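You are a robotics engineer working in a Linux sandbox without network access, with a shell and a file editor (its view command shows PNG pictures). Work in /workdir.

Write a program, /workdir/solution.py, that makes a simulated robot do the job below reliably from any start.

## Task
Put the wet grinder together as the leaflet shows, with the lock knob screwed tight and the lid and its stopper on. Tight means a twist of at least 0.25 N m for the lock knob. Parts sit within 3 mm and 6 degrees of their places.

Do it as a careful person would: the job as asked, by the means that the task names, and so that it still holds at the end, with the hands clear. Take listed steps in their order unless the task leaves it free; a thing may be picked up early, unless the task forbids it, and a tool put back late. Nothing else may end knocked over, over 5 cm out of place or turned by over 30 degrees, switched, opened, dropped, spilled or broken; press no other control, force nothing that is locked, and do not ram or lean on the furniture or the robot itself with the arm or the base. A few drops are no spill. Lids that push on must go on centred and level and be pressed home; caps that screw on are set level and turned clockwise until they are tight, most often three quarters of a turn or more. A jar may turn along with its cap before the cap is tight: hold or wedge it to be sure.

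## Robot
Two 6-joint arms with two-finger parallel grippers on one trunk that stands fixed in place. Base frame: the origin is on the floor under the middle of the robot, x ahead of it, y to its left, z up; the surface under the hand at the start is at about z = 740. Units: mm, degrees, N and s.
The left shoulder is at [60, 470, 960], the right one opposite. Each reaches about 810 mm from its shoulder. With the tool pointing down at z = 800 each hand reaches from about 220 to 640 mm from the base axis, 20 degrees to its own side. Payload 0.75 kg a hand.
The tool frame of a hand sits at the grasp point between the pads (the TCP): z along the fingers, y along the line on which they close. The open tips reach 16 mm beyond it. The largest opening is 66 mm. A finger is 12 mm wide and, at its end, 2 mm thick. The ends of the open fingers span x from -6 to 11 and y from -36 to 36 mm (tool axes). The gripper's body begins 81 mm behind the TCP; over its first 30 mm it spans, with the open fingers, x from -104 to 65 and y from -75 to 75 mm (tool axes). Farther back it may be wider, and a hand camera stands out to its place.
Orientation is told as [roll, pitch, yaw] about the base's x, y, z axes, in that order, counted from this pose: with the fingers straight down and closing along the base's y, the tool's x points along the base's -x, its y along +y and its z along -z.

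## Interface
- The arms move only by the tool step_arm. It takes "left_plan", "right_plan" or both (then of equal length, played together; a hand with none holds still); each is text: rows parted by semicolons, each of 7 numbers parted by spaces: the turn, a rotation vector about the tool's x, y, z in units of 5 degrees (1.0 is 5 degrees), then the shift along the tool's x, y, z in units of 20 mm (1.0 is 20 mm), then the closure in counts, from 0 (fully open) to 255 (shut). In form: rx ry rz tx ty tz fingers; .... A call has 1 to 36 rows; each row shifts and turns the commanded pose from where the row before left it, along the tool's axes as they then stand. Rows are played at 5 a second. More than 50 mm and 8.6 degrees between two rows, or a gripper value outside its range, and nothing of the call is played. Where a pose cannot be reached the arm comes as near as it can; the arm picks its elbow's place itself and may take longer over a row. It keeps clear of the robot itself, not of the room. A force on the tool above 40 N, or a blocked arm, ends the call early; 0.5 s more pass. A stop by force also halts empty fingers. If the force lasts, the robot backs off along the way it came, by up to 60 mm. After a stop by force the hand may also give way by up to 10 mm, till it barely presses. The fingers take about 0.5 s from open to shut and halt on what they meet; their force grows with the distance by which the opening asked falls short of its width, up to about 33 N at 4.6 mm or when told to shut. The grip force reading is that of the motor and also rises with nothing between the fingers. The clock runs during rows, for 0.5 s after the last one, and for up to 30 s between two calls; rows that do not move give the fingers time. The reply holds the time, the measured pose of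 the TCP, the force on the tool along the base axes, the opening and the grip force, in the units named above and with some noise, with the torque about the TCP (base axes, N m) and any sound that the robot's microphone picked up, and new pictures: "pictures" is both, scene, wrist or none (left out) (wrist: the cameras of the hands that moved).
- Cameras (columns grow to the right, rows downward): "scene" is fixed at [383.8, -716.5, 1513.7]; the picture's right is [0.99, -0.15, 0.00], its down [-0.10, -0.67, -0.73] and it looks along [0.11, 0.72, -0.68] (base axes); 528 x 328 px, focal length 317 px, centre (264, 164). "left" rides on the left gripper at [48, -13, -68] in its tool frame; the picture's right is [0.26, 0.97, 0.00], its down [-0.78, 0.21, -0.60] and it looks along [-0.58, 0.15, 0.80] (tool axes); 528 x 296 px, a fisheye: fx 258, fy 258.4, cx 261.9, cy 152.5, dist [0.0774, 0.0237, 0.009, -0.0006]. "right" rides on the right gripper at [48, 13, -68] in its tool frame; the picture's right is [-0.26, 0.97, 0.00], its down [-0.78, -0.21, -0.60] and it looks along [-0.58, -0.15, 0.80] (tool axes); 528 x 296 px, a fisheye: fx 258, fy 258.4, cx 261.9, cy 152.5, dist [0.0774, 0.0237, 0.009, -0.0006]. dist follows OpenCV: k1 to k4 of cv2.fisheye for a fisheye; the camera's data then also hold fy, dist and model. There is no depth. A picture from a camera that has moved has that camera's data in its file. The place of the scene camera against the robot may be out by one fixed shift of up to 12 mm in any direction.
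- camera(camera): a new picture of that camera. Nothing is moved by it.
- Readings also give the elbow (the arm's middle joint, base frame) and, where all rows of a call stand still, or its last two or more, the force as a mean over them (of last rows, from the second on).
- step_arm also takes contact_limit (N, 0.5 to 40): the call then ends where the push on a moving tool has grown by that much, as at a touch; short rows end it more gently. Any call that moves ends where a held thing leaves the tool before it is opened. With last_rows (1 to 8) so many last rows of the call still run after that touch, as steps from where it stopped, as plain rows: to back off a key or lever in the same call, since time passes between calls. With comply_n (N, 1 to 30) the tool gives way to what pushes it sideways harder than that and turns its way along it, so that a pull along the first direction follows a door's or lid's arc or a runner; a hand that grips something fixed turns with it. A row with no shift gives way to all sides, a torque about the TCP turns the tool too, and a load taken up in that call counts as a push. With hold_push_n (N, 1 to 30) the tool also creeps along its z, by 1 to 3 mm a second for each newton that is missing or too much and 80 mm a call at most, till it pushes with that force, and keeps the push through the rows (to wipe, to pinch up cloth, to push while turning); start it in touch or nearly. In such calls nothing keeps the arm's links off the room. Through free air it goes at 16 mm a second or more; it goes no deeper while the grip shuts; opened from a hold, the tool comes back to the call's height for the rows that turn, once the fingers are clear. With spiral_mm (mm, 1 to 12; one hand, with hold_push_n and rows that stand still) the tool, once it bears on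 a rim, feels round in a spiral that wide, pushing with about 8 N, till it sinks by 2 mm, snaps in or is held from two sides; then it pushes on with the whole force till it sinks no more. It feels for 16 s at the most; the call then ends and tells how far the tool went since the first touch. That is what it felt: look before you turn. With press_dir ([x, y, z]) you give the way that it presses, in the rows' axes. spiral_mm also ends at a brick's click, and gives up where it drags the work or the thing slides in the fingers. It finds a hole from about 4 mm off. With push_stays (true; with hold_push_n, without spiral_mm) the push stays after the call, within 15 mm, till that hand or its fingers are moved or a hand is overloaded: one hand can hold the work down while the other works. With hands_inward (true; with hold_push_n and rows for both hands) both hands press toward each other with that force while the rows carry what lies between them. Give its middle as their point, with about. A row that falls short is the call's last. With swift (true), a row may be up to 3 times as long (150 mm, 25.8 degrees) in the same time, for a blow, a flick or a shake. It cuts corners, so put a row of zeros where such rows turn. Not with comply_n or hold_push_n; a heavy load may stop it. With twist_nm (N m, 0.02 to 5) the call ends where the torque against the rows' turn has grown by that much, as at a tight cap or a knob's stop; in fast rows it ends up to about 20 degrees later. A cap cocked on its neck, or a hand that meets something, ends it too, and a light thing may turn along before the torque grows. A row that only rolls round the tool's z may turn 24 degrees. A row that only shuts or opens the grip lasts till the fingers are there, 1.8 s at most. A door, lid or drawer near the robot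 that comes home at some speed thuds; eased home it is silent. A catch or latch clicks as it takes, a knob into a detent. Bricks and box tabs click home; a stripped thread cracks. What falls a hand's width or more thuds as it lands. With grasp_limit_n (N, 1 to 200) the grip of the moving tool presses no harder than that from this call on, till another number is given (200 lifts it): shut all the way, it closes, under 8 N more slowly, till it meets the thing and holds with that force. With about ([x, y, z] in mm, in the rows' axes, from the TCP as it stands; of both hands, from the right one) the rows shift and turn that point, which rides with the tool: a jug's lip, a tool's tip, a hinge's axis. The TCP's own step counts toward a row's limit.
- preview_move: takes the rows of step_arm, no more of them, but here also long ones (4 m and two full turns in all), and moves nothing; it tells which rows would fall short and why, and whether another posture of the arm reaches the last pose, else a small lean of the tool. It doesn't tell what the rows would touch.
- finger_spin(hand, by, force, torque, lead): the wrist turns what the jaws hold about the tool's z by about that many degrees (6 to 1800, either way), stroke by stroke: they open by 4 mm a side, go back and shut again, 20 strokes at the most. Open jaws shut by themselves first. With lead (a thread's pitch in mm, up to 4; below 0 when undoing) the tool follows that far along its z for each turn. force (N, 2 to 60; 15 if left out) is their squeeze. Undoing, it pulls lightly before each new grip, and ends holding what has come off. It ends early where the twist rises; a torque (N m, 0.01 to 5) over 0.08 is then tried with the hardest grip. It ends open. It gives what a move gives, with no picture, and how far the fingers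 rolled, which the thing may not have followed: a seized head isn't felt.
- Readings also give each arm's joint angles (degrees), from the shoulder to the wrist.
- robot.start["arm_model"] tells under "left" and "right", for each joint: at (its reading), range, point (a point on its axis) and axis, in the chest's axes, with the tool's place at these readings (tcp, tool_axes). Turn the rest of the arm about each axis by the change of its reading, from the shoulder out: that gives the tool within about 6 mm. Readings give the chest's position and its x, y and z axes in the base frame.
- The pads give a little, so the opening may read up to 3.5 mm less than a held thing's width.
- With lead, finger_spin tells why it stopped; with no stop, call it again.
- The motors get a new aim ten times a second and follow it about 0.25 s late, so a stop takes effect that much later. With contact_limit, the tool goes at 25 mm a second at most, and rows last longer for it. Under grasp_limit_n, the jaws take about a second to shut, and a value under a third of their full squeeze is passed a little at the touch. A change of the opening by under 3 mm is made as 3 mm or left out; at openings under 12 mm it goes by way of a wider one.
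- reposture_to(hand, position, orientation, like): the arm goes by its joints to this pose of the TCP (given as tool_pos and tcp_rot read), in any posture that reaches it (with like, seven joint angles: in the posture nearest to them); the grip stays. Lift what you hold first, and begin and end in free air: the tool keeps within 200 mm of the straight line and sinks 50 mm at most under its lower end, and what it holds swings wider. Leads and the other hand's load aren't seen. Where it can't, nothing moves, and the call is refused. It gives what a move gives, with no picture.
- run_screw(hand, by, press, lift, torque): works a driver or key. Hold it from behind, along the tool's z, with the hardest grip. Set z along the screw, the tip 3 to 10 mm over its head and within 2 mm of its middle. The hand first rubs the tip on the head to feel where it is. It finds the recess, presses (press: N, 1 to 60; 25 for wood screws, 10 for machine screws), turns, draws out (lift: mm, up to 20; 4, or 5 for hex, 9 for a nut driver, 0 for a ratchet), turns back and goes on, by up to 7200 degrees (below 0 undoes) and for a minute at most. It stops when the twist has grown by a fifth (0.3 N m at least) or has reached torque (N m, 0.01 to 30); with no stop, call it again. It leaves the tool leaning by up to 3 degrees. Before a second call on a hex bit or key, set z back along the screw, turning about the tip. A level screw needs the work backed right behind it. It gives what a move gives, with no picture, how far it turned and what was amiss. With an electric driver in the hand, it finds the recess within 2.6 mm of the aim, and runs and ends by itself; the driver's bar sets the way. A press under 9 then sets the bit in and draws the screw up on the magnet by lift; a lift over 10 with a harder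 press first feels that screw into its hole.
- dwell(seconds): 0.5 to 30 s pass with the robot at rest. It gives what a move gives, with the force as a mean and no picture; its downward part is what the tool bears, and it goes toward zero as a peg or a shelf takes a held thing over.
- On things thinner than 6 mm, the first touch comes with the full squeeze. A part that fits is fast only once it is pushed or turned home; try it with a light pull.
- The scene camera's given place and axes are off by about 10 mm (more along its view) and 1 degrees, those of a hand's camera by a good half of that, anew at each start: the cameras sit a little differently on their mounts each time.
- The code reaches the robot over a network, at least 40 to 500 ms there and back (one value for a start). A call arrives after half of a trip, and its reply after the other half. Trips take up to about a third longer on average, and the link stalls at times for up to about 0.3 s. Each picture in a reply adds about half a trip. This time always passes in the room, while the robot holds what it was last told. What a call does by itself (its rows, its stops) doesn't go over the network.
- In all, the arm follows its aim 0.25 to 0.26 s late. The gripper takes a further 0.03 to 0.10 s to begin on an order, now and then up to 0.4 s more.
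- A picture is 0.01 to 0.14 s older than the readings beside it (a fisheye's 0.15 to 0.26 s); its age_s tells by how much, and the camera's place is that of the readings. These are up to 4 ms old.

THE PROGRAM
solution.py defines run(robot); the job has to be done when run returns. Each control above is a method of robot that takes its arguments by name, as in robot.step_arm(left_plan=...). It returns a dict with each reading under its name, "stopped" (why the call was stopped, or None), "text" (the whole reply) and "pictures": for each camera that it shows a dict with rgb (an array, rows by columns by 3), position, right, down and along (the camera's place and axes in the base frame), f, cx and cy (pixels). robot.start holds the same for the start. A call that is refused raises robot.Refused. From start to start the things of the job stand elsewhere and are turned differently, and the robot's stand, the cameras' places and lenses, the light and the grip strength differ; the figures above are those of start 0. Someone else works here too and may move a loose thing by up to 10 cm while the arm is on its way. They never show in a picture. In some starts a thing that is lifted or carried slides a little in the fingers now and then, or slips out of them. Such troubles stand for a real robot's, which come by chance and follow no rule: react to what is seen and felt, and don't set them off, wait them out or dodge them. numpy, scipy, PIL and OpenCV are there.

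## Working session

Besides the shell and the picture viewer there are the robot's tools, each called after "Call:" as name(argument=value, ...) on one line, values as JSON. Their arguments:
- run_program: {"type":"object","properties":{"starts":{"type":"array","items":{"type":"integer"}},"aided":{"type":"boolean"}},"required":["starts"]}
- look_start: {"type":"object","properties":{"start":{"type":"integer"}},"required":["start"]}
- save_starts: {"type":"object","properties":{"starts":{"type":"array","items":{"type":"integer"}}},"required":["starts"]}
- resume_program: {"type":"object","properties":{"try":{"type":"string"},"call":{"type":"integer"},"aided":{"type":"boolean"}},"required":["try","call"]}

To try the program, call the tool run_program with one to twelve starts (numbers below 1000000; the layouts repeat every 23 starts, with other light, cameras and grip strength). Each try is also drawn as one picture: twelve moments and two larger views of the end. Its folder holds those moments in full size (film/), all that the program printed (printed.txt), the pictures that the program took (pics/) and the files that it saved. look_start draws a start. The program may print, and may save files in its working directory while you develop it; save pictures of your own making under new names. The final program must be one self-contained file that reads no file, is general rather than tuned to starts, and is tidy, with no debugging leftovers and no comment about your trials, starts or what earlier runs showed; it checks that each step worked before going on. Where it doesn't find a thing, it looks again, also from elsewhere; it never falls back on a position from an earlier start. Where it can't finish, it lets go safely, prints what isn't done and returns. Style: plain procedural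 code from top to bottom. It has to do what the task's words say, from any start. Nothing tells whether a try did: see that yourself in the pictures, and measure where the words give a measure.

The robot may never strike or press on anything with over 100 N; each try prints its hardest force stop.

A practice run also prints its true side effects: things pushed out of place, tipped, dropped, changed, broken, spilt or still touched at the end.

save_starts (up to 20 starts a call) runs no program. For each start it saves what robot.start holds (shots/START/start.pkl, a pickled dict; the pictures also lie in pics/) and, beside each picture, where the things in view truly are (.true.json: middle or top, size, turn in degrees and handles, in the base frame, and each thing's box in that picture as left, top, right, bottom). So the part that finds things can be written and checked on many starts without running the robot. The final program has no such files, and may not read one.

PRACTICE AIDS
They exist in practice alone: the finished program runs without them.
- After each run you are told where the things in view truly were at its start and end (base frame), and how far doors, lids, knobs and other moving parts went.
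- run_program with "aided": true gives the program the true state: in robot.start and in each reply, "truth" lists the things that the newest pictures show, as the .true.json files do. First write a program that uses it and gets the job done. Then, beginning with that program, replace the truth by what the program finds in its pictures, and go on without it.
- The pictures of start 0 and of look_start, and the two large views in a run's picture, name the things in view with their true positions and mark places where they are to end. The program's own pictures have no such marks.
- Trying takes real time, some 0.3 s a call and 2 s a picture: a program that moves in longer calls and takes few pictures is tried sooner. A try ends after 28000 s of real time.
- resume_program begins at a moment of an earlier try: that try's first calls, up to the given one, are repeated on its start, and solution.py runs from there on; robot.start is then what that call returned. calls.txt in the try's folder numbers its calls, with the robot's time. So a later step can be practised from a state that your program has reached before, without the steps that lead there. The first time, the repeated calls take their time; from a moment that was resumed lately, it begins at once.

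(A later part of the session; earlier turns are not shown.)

```bash
cd /workdir; cat src/10_kinematics.py src/20_motion.py
```

```text
"""Assembles the wet grinder with both arms. Units are mm, degrees and N; poses are 4 x 4 matrices."""
from itertools import product
from types import SimpleNamespace

import cv2
import numpy as np
from scipy.sparse.csgraph import dijkstra
from scipy.spatial import ConvexHull
from scipy.spatial.transform import Rotation

cv2.setNumThreads(1)

LEFT, RIGHT = "left", "right"
HANDS = (LEFT, RIGHT)
TABLE = 740.0
MAT = 748.0
UP = np.array([0.0, 0.0, 1.0])

state = SimpleNamespace()


class Trouble(Exception):
    """A step did not work out."""


# ---------------------------------------------------------------- geometry

def norm(v):
    return np.linalg.norm(v, axis=-1)


def unit(v):
    v = np.asarray(v, float)
    return v / (norm(v)[..., None] + 1e-12)


def wrap(angle, period=360.0):
    return (angle + period / 2) % period - period / 2


def frame(position=(0, 0, 0), rotation=np.eye(3)):
    pose = np.eye(4)
    pose[:3, :3], pose[:3, 3] = rotation, position
    return pose


def shift(x=0.0, y=0.0, z=0.0):
    return frame((x, y, z))


def axis_turn(axis, degrees):
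    c, s = np.cos(np.radians(degrees)), np.sin(np.radians(degrees))
    i, j = (axis + 1) % 3, (axis + 2) % 3
    pose = np.eye(4)
    pose[i, i], pose[i, j], pose[j, i], pose[j, j] = c, -s, s, c
    return pose


def rx(degrees):
    return axis_turn(0, degrees)


def ry(degrees):
    return axis_turn(1, degrees)


def rz(degrees):
    return axis_turn(2, degrees)


def twist(v):
    """Pose from a shift (mm) and a rotation vector (degrees)."""
    return frame(v[:3], cv2.Rodrigues(np.radians(np.asarray(v[3:6], float)))[0])


def untwist(pose):
    return np.r_[pose[:3, 3], np.degrees(Rotation.from_matrix(pose[:3, :3]).as_rotvec())]


def inv(pose):
    return frame(-pose[:3, :3].T @ pose[:3, 3], pose[:3, :3].T)


def apply(pose, points):
    return np.asarray(points, float) @ pose[:3, :3].T + pose[:3, 3]


def blend(a, b, share):
    return a @ twist(untwist(inv(a) @ b) * share)


def heading(v):
    return np.degrees(np.arctan2(v[1], v[0]))


def angle(a, b):
    return np.degrees(np.arccos(np.clip(unit(a) @ unit(b), -1, 1)))


def pointing(position, azimuth, lean, spin=0.0):
    """Tool pose that leans from straight down toward an azimuth; spin 0 has the camera underneath."""
    return frame(position) @ rz(azimuth) @ ry(180 - lean) @ rz(spin)


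# ---------------------------------------------------------------- arm model

SHOULDER = {LEFT: np.array([60.0, 470.0, 960.0]), RIGHT: np.array([60.0, -470.0, 960.0])}
SENSE = {LEFT: -1.0, RIGHT: 1.0}
UPPER_ARM, FOREARM, HAND_LENGTH = (59.5, 0.0, 300.0), 300.0, 199.7
LOWEST = np.array([-170.0, -95.0, 19.0, -170.0, 10.0, -171.0])
HIGHEST = np.array([170.0, 69.5, 160.0, 170.0, 123.0, 171.0])


def links(hand, q):
    """Frames of the upper arm, the forearm and the tool at the joint angles q."""
    s = SENSE[hand]
    upper = frame(SHOULDER[hand]) @ rz(s * q[0]) @ ry(q[1])
    fore = upper @ frame(UPPER_ARM) @ ry(q[2]) @ rz(s * q[3])
    tool = fore @ shift(z=FOREARM) @ ry(q[4]) @ rz(s * q[5]) @ shift(z=HAND_LENGTH)
    return upper, fore, tool


def forward(hand, q):
    return links(hand, q)[2]


def inverse(hand, pose, flip=False):
    """Elbow-up joint angles for a tool pose or an array of them; out of reach the arm is stretched toward it."""
    s = SENSE[hand]
    x, y, z = np.moveaxis(pose[..., :3, 3] - pose[..., :3, 2] * HAND_LENGTH - SHOULDER[hand], -1, 0)
    upper, crank = np.hypot(UPPER_ARM[0], UPPER_ARM[2]), np.arctan2(UPPER_ARM[0], UPPER_ARM[2])
    bend = np.arccos(np.clip((x * x + y * y + z * z - upper ** 2 - FOREARM ** 2) / (2 * upper * FOREARM), -1, 1))
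    pitch = np.arctan2(np.hypot(x, y), z) - np.arctan2(FOREARM * np.sin(bend), upper + FOREARM * np.cos(bend))
    waist = np.arctan2(y, x)
    cos_w, sin_w, cos_p, sin_p = (f(a)[..., None] for a in (waist, pitch + bend) for f in (np.cos, np.sin))
    ahead = cos_w * pose[..., 0, :3] + sin_w * pose[..., 1, :3]
    mx, my = cos_p * ahead - sin_p * pose[..., 2, :3], cos_w * pose[..., 1, :3] - sin_w * pose[..., 0, :3]
    mz = sin_p * ahead + cos_p * pose[..., 2, :3]
    side = -1 if flip else 1
    roll, spin = np.arctan2(side * my[..., 2], side * mx[..., 2]), np.arctan2(side * mz[..., 1], -side * mz[..., 0])
    return np.degrees(np.stack([s * waist, pitch - crank, bend + crank, s * roll, side * np.arccos(mz[..., 2].clip(-1, 1)), s * spin], -1))


def slack(q):
    """Degrees left to the nearest joint limit; the stretched elbow and wrist count as limits."""
    return np.minimum(q - LOWEST, HIGHEST - q).min(-1)


def mounting(hand, errors):
    """Where the arm truly stands. errors: six joint offsets, the camera's and the stand's twist."""
    return frame(SHOULDER[hand]) @ twist(errors[12:18]) @ frame(-SHOULDER[hand])


def true_tool(hand, q):
    arm = state.arms[hand]
    return arm.stand @ forward(hand, q + arm.errors[:6]) @ arm.jaws


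def true_camera(hand, q, errors=None):
    errors, given = state.arms[hand].errors if errors is None else errors, state.arms[hand].mount
    seat = frame(given[:3, 3] + errors[6:9], twist(errors[6:12])[:3, :3] @ given[:3, :3])
    return mounting(hand, errors) @ forward(hand, q + errors[:6]) @ seat


def lens(hand):
    """The hand camera's pose in the tool frame."""
    return inv(true_tool(hand, LOWEST)) @ true_camera(hand, LOWEST)


def joints_for(hand, pose):
    """Joint readings at which the tool truly has this pose."""
    arm = state.arms[hand]
    return inverse(hand, inv(arm.stand) @ pose @ inv(arm.jaws)) - arm.errors[:6]


def tool_pose(hand):
    return true_tool(hand, state.arms[hand].q)


def bearing(hand, position):
    return heading(np.asarray(position)[:2] - SHOULDER[hand][:2])


# ---------------------------------------------------------------- motion

OPEN, SHUT = 0, 255
FULL_OPENING = 66.0
SAG = np.array([(0, 0.19, 0.11, 0, 0.07, 0), (0, 0.15, 0.156, 0.6, 0.35, 0)])
FRICTION = np.array([(0.28, 0, 0.1, 0.12, 0.12, 0.25), (0, 0.085, 0.055, 0, 0, 0)])
COMPLIANCE = np.array([0.05, 0.014, 0.017, 0.05, 0.035, 0.3])
ARM_WEIGHT, LIFTING_LIMIT = 14.0, 200.0
JERK = np.array([0.11, 0.06, 0.06, 0.11, 0.09, 0.1])
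JOINT_SETS = [np.flatnonzero([n >> j & 1 for j in range(6)]) for n in range(1, 64)]


def read_pose(reply, hand):
    turn = Rotation.from_euler("xyz", reply[hand + "_tcp_rot"], degrees=True).as_matrix()
    return frame(reply[hand + "_tool_pos"], turn @ np.diag([-1.0, 1.0, -1.0]))


def picture_pose(picture):
    u, _, v = np.linalg.svd(np.array([picture["right"], picture["down"], picture["along"]], float).T)
    return frame(picture["position"], u @ v)


def take_readings(reply):
    for hand, arm in state.arms.items():
        arm.q = inverse(hand, read_pose(reply, hand), reply[hand + "_joint angles"][5] < 0)
        arm.opening = reply[hand + "_opening"]
        arm.force = np.array(reply[hand + "_ft_force"], float)
        arm.torque = np.array(reply[hand + "_wrist_torque"], float)
    return reply


def begin(robot):
    state.robot, state.shapes = robot, make_shapes()
    state.arms, state.poses, state.held, state.lost, state.grips, state.mounted = {}, {}, {}, {}, {}, {}
    state.random, state.tried, state.redone, state.relayed, state.origins = np.random.default_rng(1), [], [], set(), {}
    for hand in HANDS:
        mount = inv(read_pose(robot.start, hand)) @ picture_pose(robot.start["pictures"][hand])
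        mount[:3, 3] = 48, 13 * SENSE[hand], -68
        state.arms[hand] = SimpleNamespace(errors=np.zeros(18), stand=np.eye(4), jaws=np.eye(4), mount=mount,
                                           grip=OPEN, tint=np.zeros(2), load=0.0, up=-UP, bias=np.zeros((2, 6)))
    take_readings(robot.start)
    for hand in HANDS:
        anchor(hand)


def anchor(hand):
    """Makes the arm's aim known again by sending it to where it is."""
    arm = state.arms[hand]
    arm.aim, arm.anchored = arm.q + band(hand, arm.q).mean(0), True
    pose = forward(hand, arm.aim)
    turn = Rotation.from_matrix(pose[:3, :3] @ np.diag([-1.0, 1.0, -1.0])).as_euler("xyz", degrees=True)
    try:
        take_readings(state.robot.reposture_to(hand=hand, position=pose[:3, 3].tolist(), orientation=turn.tolist()))
    except state.robot.Refused:
        arm.aim, arm.anchored = arm.q.copy(), False


def steady(hand):
    """Anchors the arm, except under a load that it would sink with."""
    if not state.arms[hand].anchored or state.arms[hand].load < 10:
        anchor(hand)


def row_text(steps, grips):
    return "; ".join(" ".join("%.5f" % v for v in np.r_[s[3:] / 5, s[:3] / 20]) + " %d" % g
                     for s, g in zip(steps, grips))


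def play(paths, **options):
    """Sends the arms' aims along equally long lists of joint angles, one row each."""
    count = len(next(iter(paths.values())))
    for first in range(0, count, 36):
        plans = {}
        for hand, path in paths.items():
            arm = state.arms[hand]
            poses = [forward(hand, q) for q in [arm.aim] + list(path[first:first + 36])]
            steps = [untwist(inv(a) @ b) for a, b in zip(poses, poses[1:])]
            plans[hand + "_plan"] = row_text(steps, [arm.grip] * len(steps))
            arm.aim = np.array(path[first:first + 36][-1])
        reply = take_readings(state.robot.step_arm(**plans, **options))
        if reply["stopped"]:
            for hand in paths:
                state.arms[hand].aim, state.arms[hand].anchored = state.arms[hand].q.copy(), False
            break
    check_holds()
    return reply


def check_holds():
    """Fingers that have shut altogether have lost what they held."""
    for hand, (name, grasp) in state.held.items():
        if state.arms[hand].opening < 1.5:
            state.lost[name] = (tool_pose(hand) @ state.held.pop(hand)[1])[:3, 3]
            set_load(hand, 0.0)
            raise Trouble("the %s slipped out of the %s hand" % (name, hand))


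def timed(hand, corners, pace=1.0):
    """Rows along a chain of joint angles, eased in and out, within the limits for one row."""
    dense = [corners[0]]
    for a, b in zip(corners, corners[1:]):
        dense += list(np.linspace(a, b, int(np.abs(b - a).max() / 4) + 2)[1:])
    dense = np.array(dense)
    poses = [forward(hand, q) for q in dense]
    steps = np.array([untwist(inv(a) @ b) for a, b in zip(poses, poses[1:])])
    cost = np.max([norm(steps[:, :3]) / 40, norm(steps[:, 3:]) / 7.5, np.abs(np.diff(dense, axis=0)).max(1) / 8], 0)
    along = np.r_[0, np.cumsum(cost / pace + 1e-6)]
    count = int(np.ceil(along[-1] + 1.2 * min(1.0, along[-1] / 2)))
    speed = np.minimum(1.0, 0.4 * np.minimum(np.arange(count) + 1, count - np.arange(count)) + 0.1)
    marks = np.cumsum(speed) / speed.sum() * along[-1]
    return list(np.array([np.interp(marks, along, column) for column in dense.T]).T)


def band(hand, q):
    """A joint sticks while its aim leads it by something between these two bounds, set by weight and friction."""
    arm = state.arms[hand]
    lever, droop = jacobian(hand, q, (0, 0, -150))[2], arm.load * COMPLIANCE * jacobian(hand, q, (0, 0, 15))[2]
    friction = FRICTION[0] + FRICTION[1] * np.abs(lever) + 0.33 * np.abs(droop)
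    return SAG[0] + SAG[1] * lever + droop + np.outer((-1, 1), friction) + arm.bias


def set_load(hand, weight):
    state.arms[hand].load, state.arms[hand].bias = weight, np.zeros((2, 6))


def follow(hand, path, **options):
    """Takes the arm along joint angles, aiming ahead of them by what weight and friction hold back."""
    arm = state.arms[hand]
    lead, aims = arm.aim - arm.q, []
    for before, q in zip([arm.q] + list(path), path):
        bounds = band(hand, q)
        lead = np.clip(np.clip(lead, *bounds) + 5 * (q - before), *bounds)
        aims.append(q + lead)
    return play({hand: timed_again(hand, aims)}, **options)


def relax(hand):
    """Eases the aims to where the arm bears its load and presses on nothing."""
    arm = state.arms[hand]
    play({hand: timed_again(hand, np.linspace(arm.aim, arm.q + band(hand, arm.q).mean(0), 4)[1:])})


def timed_again(hand, aims):
    """Splits any row that has become too long."""
    rows, last = [], state.arms[hand].aim
    for q in aims:
        step = untwist(inv(forward(hand, last)) @ forward(hand, q))
        count = int(max(norm(step[:3]) / 47, norm(step[3:]) / 8.3)) + 1
        rows += list(np.linspace(last, q, count + 1)[1:])
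        last = q
    return rows


def straight(hand, start, goal):
    """Joint angles along the tool's straight way between two poses."""
    step = untwist(inv(start) @ goal)
    count = int(max(norm(step[:3]) / 12, norm(step[3:]) / 5)) + 2
    return [joints_for(hand, blend(start, goal, share)) for share in np.linspace(0, 1, count)]


def glide(hand, goal, pace=0.5, **options):
    return follow(hand, timed(hand, straight(hand, tool_pose(hand), goal), pace), **options)


def jacobian(hand, q, point):
    """Shift of a point that rides with the tool, and the tool's turn, per degree of each joint."""
    pose = true_tool(hand, q)
    moved = [true_tool(hand, q + step) for step in np.eye(6) * 0.01]
    return 100 * np.array([np.r_[apply(m, point) - apply(pose, point), untwist(m @ inv(pose))[3:]] for m in moved]).T


def offset(hand, goal, point):
    """The shift of a point that rides with the tool, and the turn, that are left to a goal."""
    pose = tool_pose(hand)
    return np.r_[apply(goal, point) - apply(pose, point), untwist(goal @ inv(pose))[3:]]


def can_lift(hand, q):
    """Whether the shoulder is strong enough to raise the load at this reach."""
    return -(ARM_WEIGHT + state.arms[hand].load) * jacobian(hand, q, (0, 0, 0))[2, 1] < LIFTING_LIMIT


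def joint_step(slopes, miss, lifting):
    """The joint changes that best make up a miss, given that every joint that is moved jerks and may fall short."""
    sizes, best = norm(slopes.T), (np.inf, np.zeros(6))
    for joints in JOINT_SETS:
        change, part, doubt = np.zeros(6), slopes[:, joints], 0.1 * sizes
        change[joints] = np.linalg.solve(part.T @ part + np.diag(doubt[joints] ** 2), part.T @ miss)
        cost = np.sum((slopes @ change - miss) ** 2) + np.sum((doubt * change) ** 2) + np.sum((JERK * sizes)[joints] ** 2)
        if cost < best[0] and (lifting or change[1] >= 0):
            best = cost, change
    return best[1]


def step_toward(hand, goal, point, tolerance):
    """One short step toward a goal; a joint that did not follow last time is pushed a little harder."""
    arm, scale = state.arms[hand], np.r_[tolerance, 0.8, 0.8, 0.8]
    before, levers, (low, high) = arm.q, jacobian(hand, arm.q, point), band(hand, arm.q)
    most = 0.3 + 4 * COMPLIANCE * norm(levers[:3].T)
    lead = np.clip(arm.aim - arm.q, low - most, high + most)
    lifting = can_lift(hand, arm.q)
    change = joint_step(levers / scale[:, None], offset(hand, goal, point) / scale, lifting)
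    lead = np.where(change > 0, np.maximum(lead + 0.7 * change, high + change - 0.05), lead)
    lead = np.where(change < 0, np.minimum(lead + 0.7 * change, low + change + 0.05), lead)
    if change[0] == 0:
        lead[0] = 0
    if change[1] == 0 and not lifting:
        lead[1] = (low[1] + high[1]) / 2
    if play({hand: timed_again(hand, [arm.q + lead])})["stopped"]:
        relax(hand)
        raise Trouble("the %s arm met something" % hand)
    followed = np.array([change < 0, change > 0]) * ((arm.q - before) * np.sign(change) > np.maximum(0.15, 0.7 * np.abs(change)))
    arm.bias = np.clip(arm.bias + 0.35 * followed * (arm.aim - arm.q - band(hand, arm.q)), -0.5, 0.5)


def settle(hand, goal, point=(0, 0, 0), tolerance=(0.6, 0.6, 1.5), tries=8):
    """Brings a point of the tool to its place."""
    for _ in range(tries):
        miss = offset(hand, goal, point) / np.r_[tolerance, 2.2, 2.2, 1.5]
        if max(norm(miss[:2]), np.abs(miss).max()) < 1:
            break
        step_toward(hand, goal, point, tolerance)


def push_of(hand):
    """How hard a sinking tool presses down, beyond its load and the joints' friction."""
    arm = state.arms[hand]
    return arm.force[2] + 0.9 * arm.load - 3.0


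def descend(hand, goal, point=(0, 0, 0), step=4.0, push=3.5, tolerance=0.6, up=UP):
    """Lowers the tool straight to a goal in short steps; returns how far above it something holds it up, else 0."""
    height, stalls = -offset(hand, goal, point)[:3] @ up, 0
    while height > 0.4 * step:
        step_toward(hand, frame(up * max(height - step, 0)) @ goal, point, (tolerance, tolerance, 0.5 + 0.2 * step))
        before, height = height, -offset(hand, goal, point)[:3] @ up
        stalls = stalls + 1 if before - height < 0.3 * min(step, before) else 0
        if stalls and push_of(hand) > push or stalls > 5:
            return height
    return 0.0


def hold_still(hand, rows=1, **options):
    return play({hand: [state.arms[hand].aim] * rows}, **options)


def set_grip(hand, closure, **options):
    state.arms[hand].grip = int(closure)
    return hold_still(hand, 3, **options)


def open_to(hand, opening):
    """Opens the fingers with the arm at ease; that may shift the arm's aim."""
    relax(hand)
    set_grip(hand, closure_for(opening))
    anchor(hand)


def press(hand, force):
    """Pushes straight down with about this force, by aiming each joint ahead by its share of it."""
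    arm = state.arms[hand]
    for share in (0.4, 0.7, 1, 1, 1):
        levers = -jacobian(hand, arm.q, (0, 0, 0))[2]
        low, high = band(hand, arm.q)
        lead = (low + high) / 2 + (high - low) / 2 * np.clip(levers, -1, 1) + share * force * COMPLIANCE * levers
        if play({hand: timed_again(hand, np.linspace(arm.aim, arm.q + lead, 3)[1:])})["stopped"]:
            return anchor(hand)
    relax(hand)


def closure_for(opening):
    return int(np.clip(round(255 * (1 - opening / FULL_OPENING)), OPEN, SHUT))
```

```bash
cd /workdir; cat src/55_travel.py src/60_survey.py src/65_handling.py
```

```text
# ---------------------------------------------------------------- travelling and looking

MARGIN = 25.0
LEVERS = np.array([10.0, 11.0, 8.0, 4.0, 4.0, 2.0])


def room(hand, q, things):
    """How far the arm is from the things, the trunk and the bounds of its work space."""
    moving = carried(hand, q)
    x, y, z = np.array([apply(moving[1][1], (0, 0, depth)) for depth in (0, -HAND_LENGTH)]).T
    return min(gap(moving, things), x.min() - NEAREST + MARGIN, 780 - np.abs(y).max(), 1500 - z.max())


def righted(hand, q, allowed):
    """Joint angles changed so that a heavy part, which would swing in the fingers, leans no more than allowed."""
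    if not state.arms[hand].load:
        return q
    tool = true_tool(hand, q)
    axis = tool[:3, :3] @ state.arms[hand].up
    return joints_for(hand, nudge(tool, tool[:3, 3], np.r_[0, 0, 0, unit(np.cross(axis, UP)) * max(0, angle(axis, UP) - allowed)]))


def way_between(hand, a, b):
    """Joint angles along the straight way from a to b."""
    allowed = max(angle(true_tool(hand, q)[:3, :3] @ state.arms[hand].up, UP) for q in (a, b)) + 2
    return np.array([righted(hand, q, allowed) for q in np.linspace(a, b, int(norm((b - a) * LEVERS) / 20) + 2)])


def passable(hand, a, b, things, ends, widening):
    """Whether the way between two sets of joint angles keeps its margin, which may shrink toward tight ends."""
    way = way_between(hand, a, b)
    if slack(way).min() < min(0, slack(a), slack(b)) - 0.1 or np.abs(np.diff(way, axis=0)).max() > 15:
        return False
    if not all(can_lift(hand, q) for q in way[np.maximum.accumulate(way[:, 1]) - way[:, 1] > 1.5] if state.arms[hand].load):
        return False
    for k in np.argsort(np.arange(len(way)) * 0.618 % 1)[::-1]:
        needed = min([MARGIN] + [free - 1.5 + widening * norm((way[k] - end) * LEVERS) for end, free in ends])
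        if room(hand, way[k], things) < needed:
            return False
    return True


def route(hand, goal, widening, count):
    """Corners of a free way to these joint angles, or None; count places are tried as corners."""
    start, things = state.arms[hand].q, obstacles(hand)
    ends = [(start, max(room(hand, start, things), -3)), (goal, room(hand, goal, things))]
    if ends[1][1] < 1:
        return None
    if passable(hand, start, goal, things, ends, widening):
        return [start, goal]
    nodes = []
    for q in (start, goal):
        tool = true_tool(hand, q)
        nodes += [joints_for(hand, pose) for z in (30, 70, 130, 200) for pose in (raised(tool, z), tool @ shift(z=-z))]
        nodes += [q - (0, up, out, 0, 0, 0) for up, out in ((8, 0), (20, 0), (35, 0), (20, -15), (40, -30))]
    for share, width in state.random.uniform((-0.2, 0.2), (1.2, 1.3), (count, 2)):
        nodes.append(start + np.clip(share, 0, 1) * (goal - start) + width * state.random.normal((0, -18, 5, 0, 0, 0), (15, 14, 18, 12, 20, 15)))
    nodes = [righted(hand, q, 1) for q in nodes]
    nodes = [start, goal] + [q for q in nodes if slack(q) > 1 and room(hand, q, things) > min(MARGIN, ends[0][1], ends[1][1])]
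    lengths, checked = norm((np.array(nodes)[:, None] - nodes) * LEVERS), set()
    lengths += 40 + count * (lengths / 400) ** 2
    while len(checked) < 1.5 * count:
        before = dijkstra(lengths, indices=1, return_predecessors=True)[1]
        if before[0] < 0:
            break
        chain = [0]
        while chain[-1] != 1:
            chain.append(before[chain[-1]])
        for a, b in zip(chain, chain[1:]):
            if (a, b) not in checked:
                checked.add((a, b))
                if not passable(hand, nodes[a], nodes[b], things, ends, widening):
                    lengths[a, b] = lengths[b, a] = np.inf
                    break
        else:
            return [nodes[k] for k in chain]
    return None


def travel(hand, *poses):
    """Takes the tool to the first of the poses to which there is a free way."""
    arm, goals = state.arms[hand], [joints_for(hand, pose) for pose in poses]
    steady(hand)
    for (widening, count), goal in product(((0.08, 90), (0.01, 90), (0.01, 400)), goals):
        corners = slack(goal) >= 0 and route(hand, goal, widening, count)
        if corners:
            way = np.concatenate([way_between(hand, a, b) for a, b in zip(corners, corners[1:])])
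            if follow(hand, timed(hand, way, 0.6 if arm.load else 1))["stopped"] or np.abs(arm.q - goal).max() > 6:
                relax(hand)
                state.tried.append(true_tool(hand, goal))
                raise Trouble("the %s arm was stopped on its way" % hand)
            return
    state.tried += poses
    raise Trouble("no free way for the %s arm" % hand)


def park(hand):
    place = (300, -SENSE[hand] * 400, 1080)
    if norm(tool_pose(hand)[:3, 3] - place) > 20:
        travel(hand, pointing(place, bearing(hand, place), 5))


def pictures(*hands):
    """New pictures from the cameras of these hands, at rest."""
    reply = play({hand: [state.arms[hand].aim] * 2 for hand in hands}, pictures="wrist")
    return [make_view(hand, reply["pictures"][hand]) for hand in hands]


def viewpoints(hand, points, direction, away, things):
    """The best tool poses from which the camera sees the points, from about so far away and about along a direction."""
    middle, eye, sight = np.mean(points, 0), lens(hand)[:3, 3], unit((-0.42, -0.12 * SENSE[hand], 0.9))
    turns = np.array([pointing(middle, bearing(hand, middle) + azimuth, lean, spin) for azimuth in range(-90, 91, 15)
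                      for lean in range(0, 106, 15) for spin in range(-150, 151, 30)])
    scales = np.array([1.0, 1.25, 1.6, 2.1])
    tools = np.concatenate([turns @ frame(-eye - away * scale * sight) for scale in scales])
    costs = 0.5 * strain(hand, tools) + np.repeat(3 * (scales - 1), len(turns))
    costs += (angle(tools[:, :3, :3] @ sight, direction) / 20) ** 2 + norm((joints_for(hand, tools) - state.arms[hand].q) * LEVERS) / 1500
    found = []
    for k in np.argsort(costs)[:1500]:
        if np.isinf(costs[k]) or len(found) > 40 or (len(found) > 3 and costs[k] > min(found)[0]):
            break
        if room(hand, joints_for(hand, tools[k]), things) > MARGIN:
            found.append((costs[k] + 12 * (1 - unhidden(things, points, apply(tools[k], eye)).mean()), k))
    return [tools[k] for _, k in sorted(found)[:4]]


def line_of_sight(azimuth, dip):
    return (rz(azimuth) @ ry(dip))[:3, 0]


def look(hand, points, direction, away):
    travel(hand, *viewpoints(hand, points, direction, away, obstacles(hand)))
    return pictures(hand)[0]


# ---------------------------------------------------------------- surveying the table

SURVEY = {  # place of the tool, direction of its lean from the arm's own, lean, spin
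    LEFT: [((300, 330, 1090), 0, 5, 0), ((330, 520, 980), -10, 10, 60), ((330, 540, 940), 30, 25, 140),
           ((480, 440, 1000), 35, 20, 70), ((520, 440, 960), -35, 35, -20), ((620, 380, 960), -30, 50, -110),
           ((450, 400, 1000), 0, 0, -160), ((380, 330, 1060), -40, 25, -130), ((420, 200, 1090), 20, 10, -60),
           ((480, 180, 1080), 30, 45, 10), ((440, 60, 1080), -10, 35, 60), ((330, 190, 1090), 0, 5, 20),
           ((300, 300, 1030), -10, 10, 30)],
    RIGHT: [((300, -330, 1050), 0, 5, 0), ((330, -520, 960), 10, 10, -60), ((330, -500, 920), -30, 25, -140),
            ((480, -420, 960), -35, 20, -70), ((520, -420, 920), 35, 35, 20), ((620, -340, 940), 30, 50, 110),
            ((450, -350, 960), 0, 0, 160), ((380, -300, 1000), 40, 25, 130), ((520, -240, 1040), -20, 10, 60),
            ((620, -220, 1020), -10, 45, -10), ((440, -220, 1030), 10, 25, -60), ((320, -240, 980), 10, 5, -50),
            ((290, -110, 990), 0, 10, 70)],
}
THINGS = ("board", "mat", "leaflet", "base", "drum", "lid", "roller 1", "roller 2", "wiper 1", "wiper 2", "holder",
          "plate", "stopper", "knob", "ring")


def survey():
    """Takes pictures of the table with both hands, from above all that stands on it."""
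    views = []
    for stations in zip(*SURVEY.values()):
        paths = {}
        for hand, (place, azimuth, lean, spin) in zip(SURVEY, stations):
            goal = joints_for(hand, pointing(place, bearing(hand, place) + azimuth, lean, spin))
            paths[hand] = timed(hand, [state.arms[hand].aim, goal])
        count = max(map(len, paths.values()))
        if play({hand: path + path[-1:] * (count - len(path)) for hand, path in paths.items()})["stopped"]:
            raise Trouble("an arm was stopped while looking round")
        views += pictures(*HANDS)
    return views


def turn_to_vents(pose, views):
    """The base's pose turned so that its x axis, along which the post's flat lies, runs through the vents."""
    y, z = np.meshgrid(np.arange(-26, 27, 2.0), np.arange(28, 82.0))
    patch, evidence = np.dstack([np.full_like(y, 122), y, z]), np.zeros(2)
    for quarter in range(4):
        face = apply(pose @ rz(90 * quarter), patch)
        for view in views:
            way, pixels = view.pose[:3, 3] - face[27, 13], project(view, face)
            sharpness = unit(way) @ (pose @ rz(90 * quarter))[:3, 0] * view.focal[0] / norm(way)
            if sharpness > 0.35 and sample(view.clear, pixels).min() > 0.9:
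                rows = sample(view.rgb.astype(np.float32), pixels).mean(1)
                light = np.log(rows.sum(1) + 30)
                ripple = np.std((light - np.convolve(light, np.ones(9) / 9, "same"))[5:-5])
                red = np.percentile(likeness("red", view.hand, rows), 70)
                evidence[quarter % 2] += sharpness ** 2 * np.clip(red * ripple / 0.03 - 1, -1, 1)
    return pose if evidence[0] > evidence[1] else pose @ rz(90)


def note(name, pose):
    state.poses[name] = pose
    if name == "base":
        state.poses.update({"post": pose}, **{part: pose @ seat for part, seat in state.mounted.items()})
    if name == "board":
        state.poses["racks"] = pose
    if name == "leaflet":
        state.poses["leaflet 2"], state.poses["leaflet 3"] = pose @ shift(y=-200), pose @ shift(y=200)


def nearer_hand(point):
    return LEFT if point[1] > 0 else RIGHT


def look_around(point, away, turn=0):
    """Pictures of a place from three sides."""
    hand = nearer_hand(point)
    park(other(hand))
    set_grip(hand, OPEN)
    spots = np.c_[circle(60, 8), np.zeros(8)] + point
    return [look(hand, spots, line_of_sight(bearing(hand, point) + turn + azimuth, 60), away) for azimuth in (-100, 20, 140)]


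def find(name, views):
    """Finds a thing in the pictures; where they leave a doubt it looks closer, and then all over the table."""
    places, examined = [(x, y, TABLE + 30) for y in (-250, 0, 400) for x in (380, 620)], []
    state.poses.pop(name, None)
    for attempt in range(6):
        pose, share = search(name, views)
        if share > SIGNS[kind_of(name)][4] * (0.9 - 0.06 * attempt):
            return note(name, turn_to_vents(pose, views) if name == "base" else pose)
        spot = apply(pose, shape_of(name).middle) if share > 0.15 else None
        if spot is not None and all(norm(spot - earlier) > 30 for earlier in examined):
            views, examined = views + look_around(spot, 150 + shape_of(name).radius, 40 * attempt), examined + [spot]
        else:
            views, examined = [view for place in places for view in look_around(np.array(place), 280, 40 * attempt)], []
    raise Trouble("the %s was not found" % name)


def find_again(name):
    """Looks for a part that has moved or fallen, and at the things near it, which it may have pushed."""
    place = state.lost[name]
    views = look_around(place, 200 + shape_of(name).radius)
    for near in [near for near in THINGS if near in state.poses and near not in ("leaflet", "base", "mat", *state.mounted)]:
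        pose, clear = state.poses[near], SIGNS[kind_of(near)][4]
        if local_distance(shape_of(near), apply(inv(pose), [place]))[0] < 120:
            pose, share = fit(near, pose, views, looseness(near, pose, 5))
            if share < 0.6 * clear:
                pose, share = search(near, views)
            if share > 0.75 * clear:
                note(near, pose)
    find(name, views)


def take_stock():
    """Calibrates both arms and their cameras, and finds everything on the table."""
    views = survey()
    calibrate(views)
    balance_colours(views)
    find_jaws(views)
    state.table_edge = table_edge(views)
    doubtful = []
    for name in THINGS:
        pose, share = search(name, views)
        if share > 0:
            note(name, turn_to_vents(pose, views) if name == "base" else pose)
        if share < SIGNS[kind_of(name)][4] - 0.04 and name not in ("board", "mat", "leaflet"):
            doubtful.append(name)
    for name in doubtful:
        find(name, views)


# ---------------------------------------------------------------- picking up and putting down

WEIGHTS = {"drum": 14.0, "roller": 4.7, "lid": 1.0}
SHIFTS = (2.5, 2.5, 2.5, 0, 0, 0)


def move(hand, goal, pace=0.5):
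    """A straight move that is not meant to touch anything."""
    reply = glide(hand, goal, pace)
    if reply["stopped"]:
        raise Trouble("the %s arm was stopped: %s" % (hand, reply["stopped"]))


def lose(name, reason):
    """Gives up a part's known pose, keeping only where to look for it."""
    state.lost[name] = state.poses.pop(name)[:3, 3]
    raise Trouble(reason)


def confirm(hand, name):
    """Fits a resting part to a new picture; if it is not where it was, its place is forgotten."""
    pose, share = fit(name, state.poses[name], pictures(hand), looseness(name, state.poses[name], 4))
    if share < 0.4 * SIGNS[kind_of(name)][4]:
        lose(name, "the %s is not where it was" % name)
    note(name, pose)


def measure_grasp(hand, views):
    """Fits the held part's pose in the hand. The hand's own picture comes last; it shows a wiper only edge on."""
    name, grasp = state.held[hand]

    def fitted(start, seen, spread):
        return fit(name, start, seen, spread, hand, pivot=inv(grasp)[:3, 3])[0]

    def agreement(choice):
        return sum(fit(name, tool_pose(hand) @ choice, [view], SHIFTS)[1] for view in views)

    best = fitted(grasp, views[-1:], (1, 0.3, 1, 0.4, 1, 0.4) if kind_of(name) == "wiper" else (3, 1, 3, 2, 5, 2))
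    if len(views) > 1:
        best = max(fitted(best, views, (1, 0.5, 1, 1, 1.5, 1)), fitted(grasp, views, (5, 1, 5, 2, 7, 2)), key=agreement)
    state.held[hand] = name, best


def close_on(hand, name, grip):
    """Shuts the fingers and checks by their opening that they have the part."""
    set_grip(hand, SHUT, grasp_limit_n=10 if name == "ring" else 200)
    hold_still(hand, 4)
    if not -5 < state.arms[hand].opening - grip.width < 4:
        open_to(hand, grip.width + 14)
        state.tried.append(tool_pose(hand))
        raise Trouble("the %s hand did not get hold of the %s" % (hand, name))


def check_arrival(hand, goal, allowed):
    if norm(offset(hand, goal, (0, 0, 0))[:3]) > allowed:
        relax(hand)
        state.tried.append(goal)
        raise Trouble("the %s hand was held up short of its goal" % hand)


def take_as_held(hand, name, pose, grip):
    """Notes a part as held; the closing fingers have centred it between them."""
    slip = untwist(inv(pose @ grip.tool) @ tool_pose(hand))
    state.held[hand] = name, inv(grip.closed @ twist(slip * (1, 0, 1, 0, 1, 0)))
    state.arms[hand].up = grip.up
    set_load(hand, WEIGHTS.get(kind_of(name), 0.0))


def pick_up(hand, name, plan):
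    set_grip(hand, OPEN)
    travel(hand, backed(state.poses[name] @ plan.grip.tool, HOVER))
    confirm(hand, name)
    state.arms[hand].grip = closure_for(plan.opening)
    move(hand, backed(state.poses[name] @ plan.grip.tool, 20))
    confirm(hand, name)
    goal = state.poses[name] @ plan.grip.tool
    settle(hand, backed(goal, 20), tolerance=(1.5, 1.5, 5), tries=3)
    descend(hand, goal, step=5, tolerance=1.0, up=way_off(goal))
    settle(hand, goal, tolerance=(1.2, 1.2, 1), tries=4)
    check_arrival(hand, goal, 6)
    close_on(hand, name, plan.grip)
    state.origins[hand] = state.poses.pop(name)
    take_as_held(hand, name, state.origins[hand], plan.grip)
    move(hand, raised(tool_pose(hand), HOVER), 0.3)
    measure_grasp(hand, pictures(hand))


def let_go(hand, opening, rise):
    """Takes the part's weight off the arm, opens the fingers and raises them off the part."""
    name, grasp = state.held.pop(hand)
    state.poses[name] = tool_pose(hand) @ grasp
    set_load(hand, 0.0)
    open_to(hand, opening)
    move(hand, raised(tool_pose(hand), rise), 0.4)


def put_down(hand, place, opening):
    """Stands the held part on the table; a roller is let go just above it, as it would roll out from under a push."""
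    name = state.held[hand][0]
    travel(hand, raised(place @ inv(state.held[hand][1]), HOVER))
    measure_grasp(hand, pictures(hand))
    goal = place @ inv(state.held[hand][1])
    move(hand, raised(goal, 14))
    descend(hand, raised(goal, 1.5 if kind_of(name) == "roller" else -5), step=3, push=3, tolerance=2)
    check_arrival(hand, goal, 18 if kind_of(name) == "wiper" else 10)
    let_go(hand, opening, HOVER)
    state.poses[name] = frame(np.r_[state.poses[name][:2, 3], place[2, 3]], place[:3, :3])


def put_aside(hand):
    """Stands the held part where it came from, or wherever else the hand can put it."""
    name, grasp = state.held[hand]
    places = [set_down(name, frame(spot) @ rz(turn)) for spot in free_spots(name) for turn in range(0, 360, 30)]
    places = np.array(([state.origins[hand]] if hand in state.origins else []) + places).reshape(-1, 4, 4)
    tools = places @ inv(grasp)
    costs = strain(hand, tools) + strain(hand, raised(tools, HOVER)) + 5 * (np.arange(len(places)) > 0)
    for k in np.argsort(costs)[:min(60, np.isfinite(costs).sum())]:
        cost, opening = crowding(hand, tools[k], state.arms[hand].opening, standing(), HOVER)
        if np.isfinite(cost):
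            return put_down(hand, places[k], opening)
    raise Trouble("no place to put the %s down" % name)


def hand_over(name, plan):
    """The right hand holds its part out, and the left hand takes it."""
    travel(RIGHT, plan.place @ inv(state.held[RIGHT][1]))
    measure_grasp(RIGHT, pictures(RIGHT))
    part, grip = tool_pose(RIGHT) @ state.held[RIGHT][1] @ plan.twin, plan.take.grip
    set_grip(LEFT, OPEN)
    travel(LEFT, part @ grip.tool @ shift(z=-HOVER))
    for back in (22, 0):
        seen, share = fit(name, part, pictures(LEFT), (3, 3, 3, 1.5, 1.5, 1.5))
        part = seen if share > 0.2 else part
        state.arms[LEFT].grip = closure_for(grip.width + 20)
        move(LEFT, part @ grip.tool @ shift(z=-back), 0.3)
    settle(LEFT, part @ grip.tool, tolerance=(1, 1, 1))
    check_arrival(LEFT, part @ grip.tool, 6)
    close_on(LEFT, name, grip)
    take_as_held(LEFT, name, part, grip)
    del state.held[RIGHT]
    state.origins.clear()
    set_load(RIGHT, 0.0)
    relax(LEFT)
    open_to(RIGHT, grip.width + 20)
    move(RIGHT, tool_pose(RIGHT) @ shift(z=-HOVER), 0.4)
    measure_grasp(LEFT, pictures(LEFT))


def locate_base():
    """Fits the base to pictures that the free hands take from both sides."""
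    base, views = state.poses["base"], []
    for hand, azimuth in product([hand for hand in HANDS if hand not in state.held], (-25, 35)):
        sight = line_of_sight(bearing(hand, base[:3, 3]) + azimuth, 35)
        views.append(look(hand, apply(base, [(0, 0, z) for z in (140, 180, 220)]) - 20 * sight, sight, 240))
    pose, share = fit("base", base, views, (5, 5, 0.7, 0.3, 0.3, 9))
    if share < 0.45:
        for name in ["post", *state.mounted]:
            state.poses.pop(name)
        try:
            find("base", views)
            pose = state.poses["base"]
        finally:
            note("base", base)
        if state.mounted:
            pose = min((pose @ rz(turn) for turn in range(0, 360, 90)), key=lambda turned: angle(turned[:3, 0], base[:3, 0]))
    note("base", pose)
    pose = fit("base", pose, views, (2, 2, 0.7, 0.3, 0.3, 2))[0]
    note("base", fit("post", pose, views, (1.5, 1.5, 0.7, 0.2, 0.2, 0))[0])
    state.lost.pop("base", None)


def draw_base(step):
    """Slides the base by its post, low down so that it cannot tip."""
    base, arm = state.poses["base"], state.arms[LEFT]
    turned_base = frame(base[:3, 3]) @ rz(heading(-step))
    plan = plan_carry(LEFT, "post", turned_base, [frame(step) @ turned_base], 10)
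    if plan is None:
        raise Trouble("no way to take hold of the post")
    grip = turned_base @ plan.grip.tool
    set_grip(LEFT, OPEN)
    travel(LEFT, grip @ shift(z=-70))
    seen, share = fit("post", base, pictures(LEFT), (4, 4, 0.7, 0.2, 0.2, 0))
    if share < 0.2:
        raise Trouble("the base is not where it was")
    grip = frame(seen[:3, 3] - base[:3, 3]) @ grip
    move(LEFT, grip)
    settle(LEFT, grip, tolerance=(1.5, 1.5, 2), tries=3)
    close_on(LEFT, "post", plan.grip)
    for _ in range(int(norm(step) / 5) + 20):
        gone = (tool_pose(LEFT) - grip)[:3, 3] @ unit(step)
        if gone > norm(step) - 3:
            break
        change = joints_for(LEFT, frame(unit(step) * min(gone + 12, norm(step))) @ grip) - arm.q
        if play({LEFT: timed_again(LEFT, np.linspace(arm.aim, arm.aim + 0.8 * change, 3)[1:])})["stopped"]:
            break
    note("base", frame((tool_pose(LEFT) - grip)[:3, 3] * (1, 1, 0)) @ seen)
    open_to(LEFT, FULL_OPENING)
    move(LEFT, tool_pose(LEFT) @ shift(z=-70))


def bring_base_near():
    """Draws the base into the left arm's reach; it may turn as it slides, so this goes by short pulls."""
    for attempt in range(6):
        locate_base()
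        step = plan_drag()
        if norm(step) < 20 or attempt == 5:
            return
        park(RIGHT)
        draw_base(step / np.ceil(norm(step) / 100))
```

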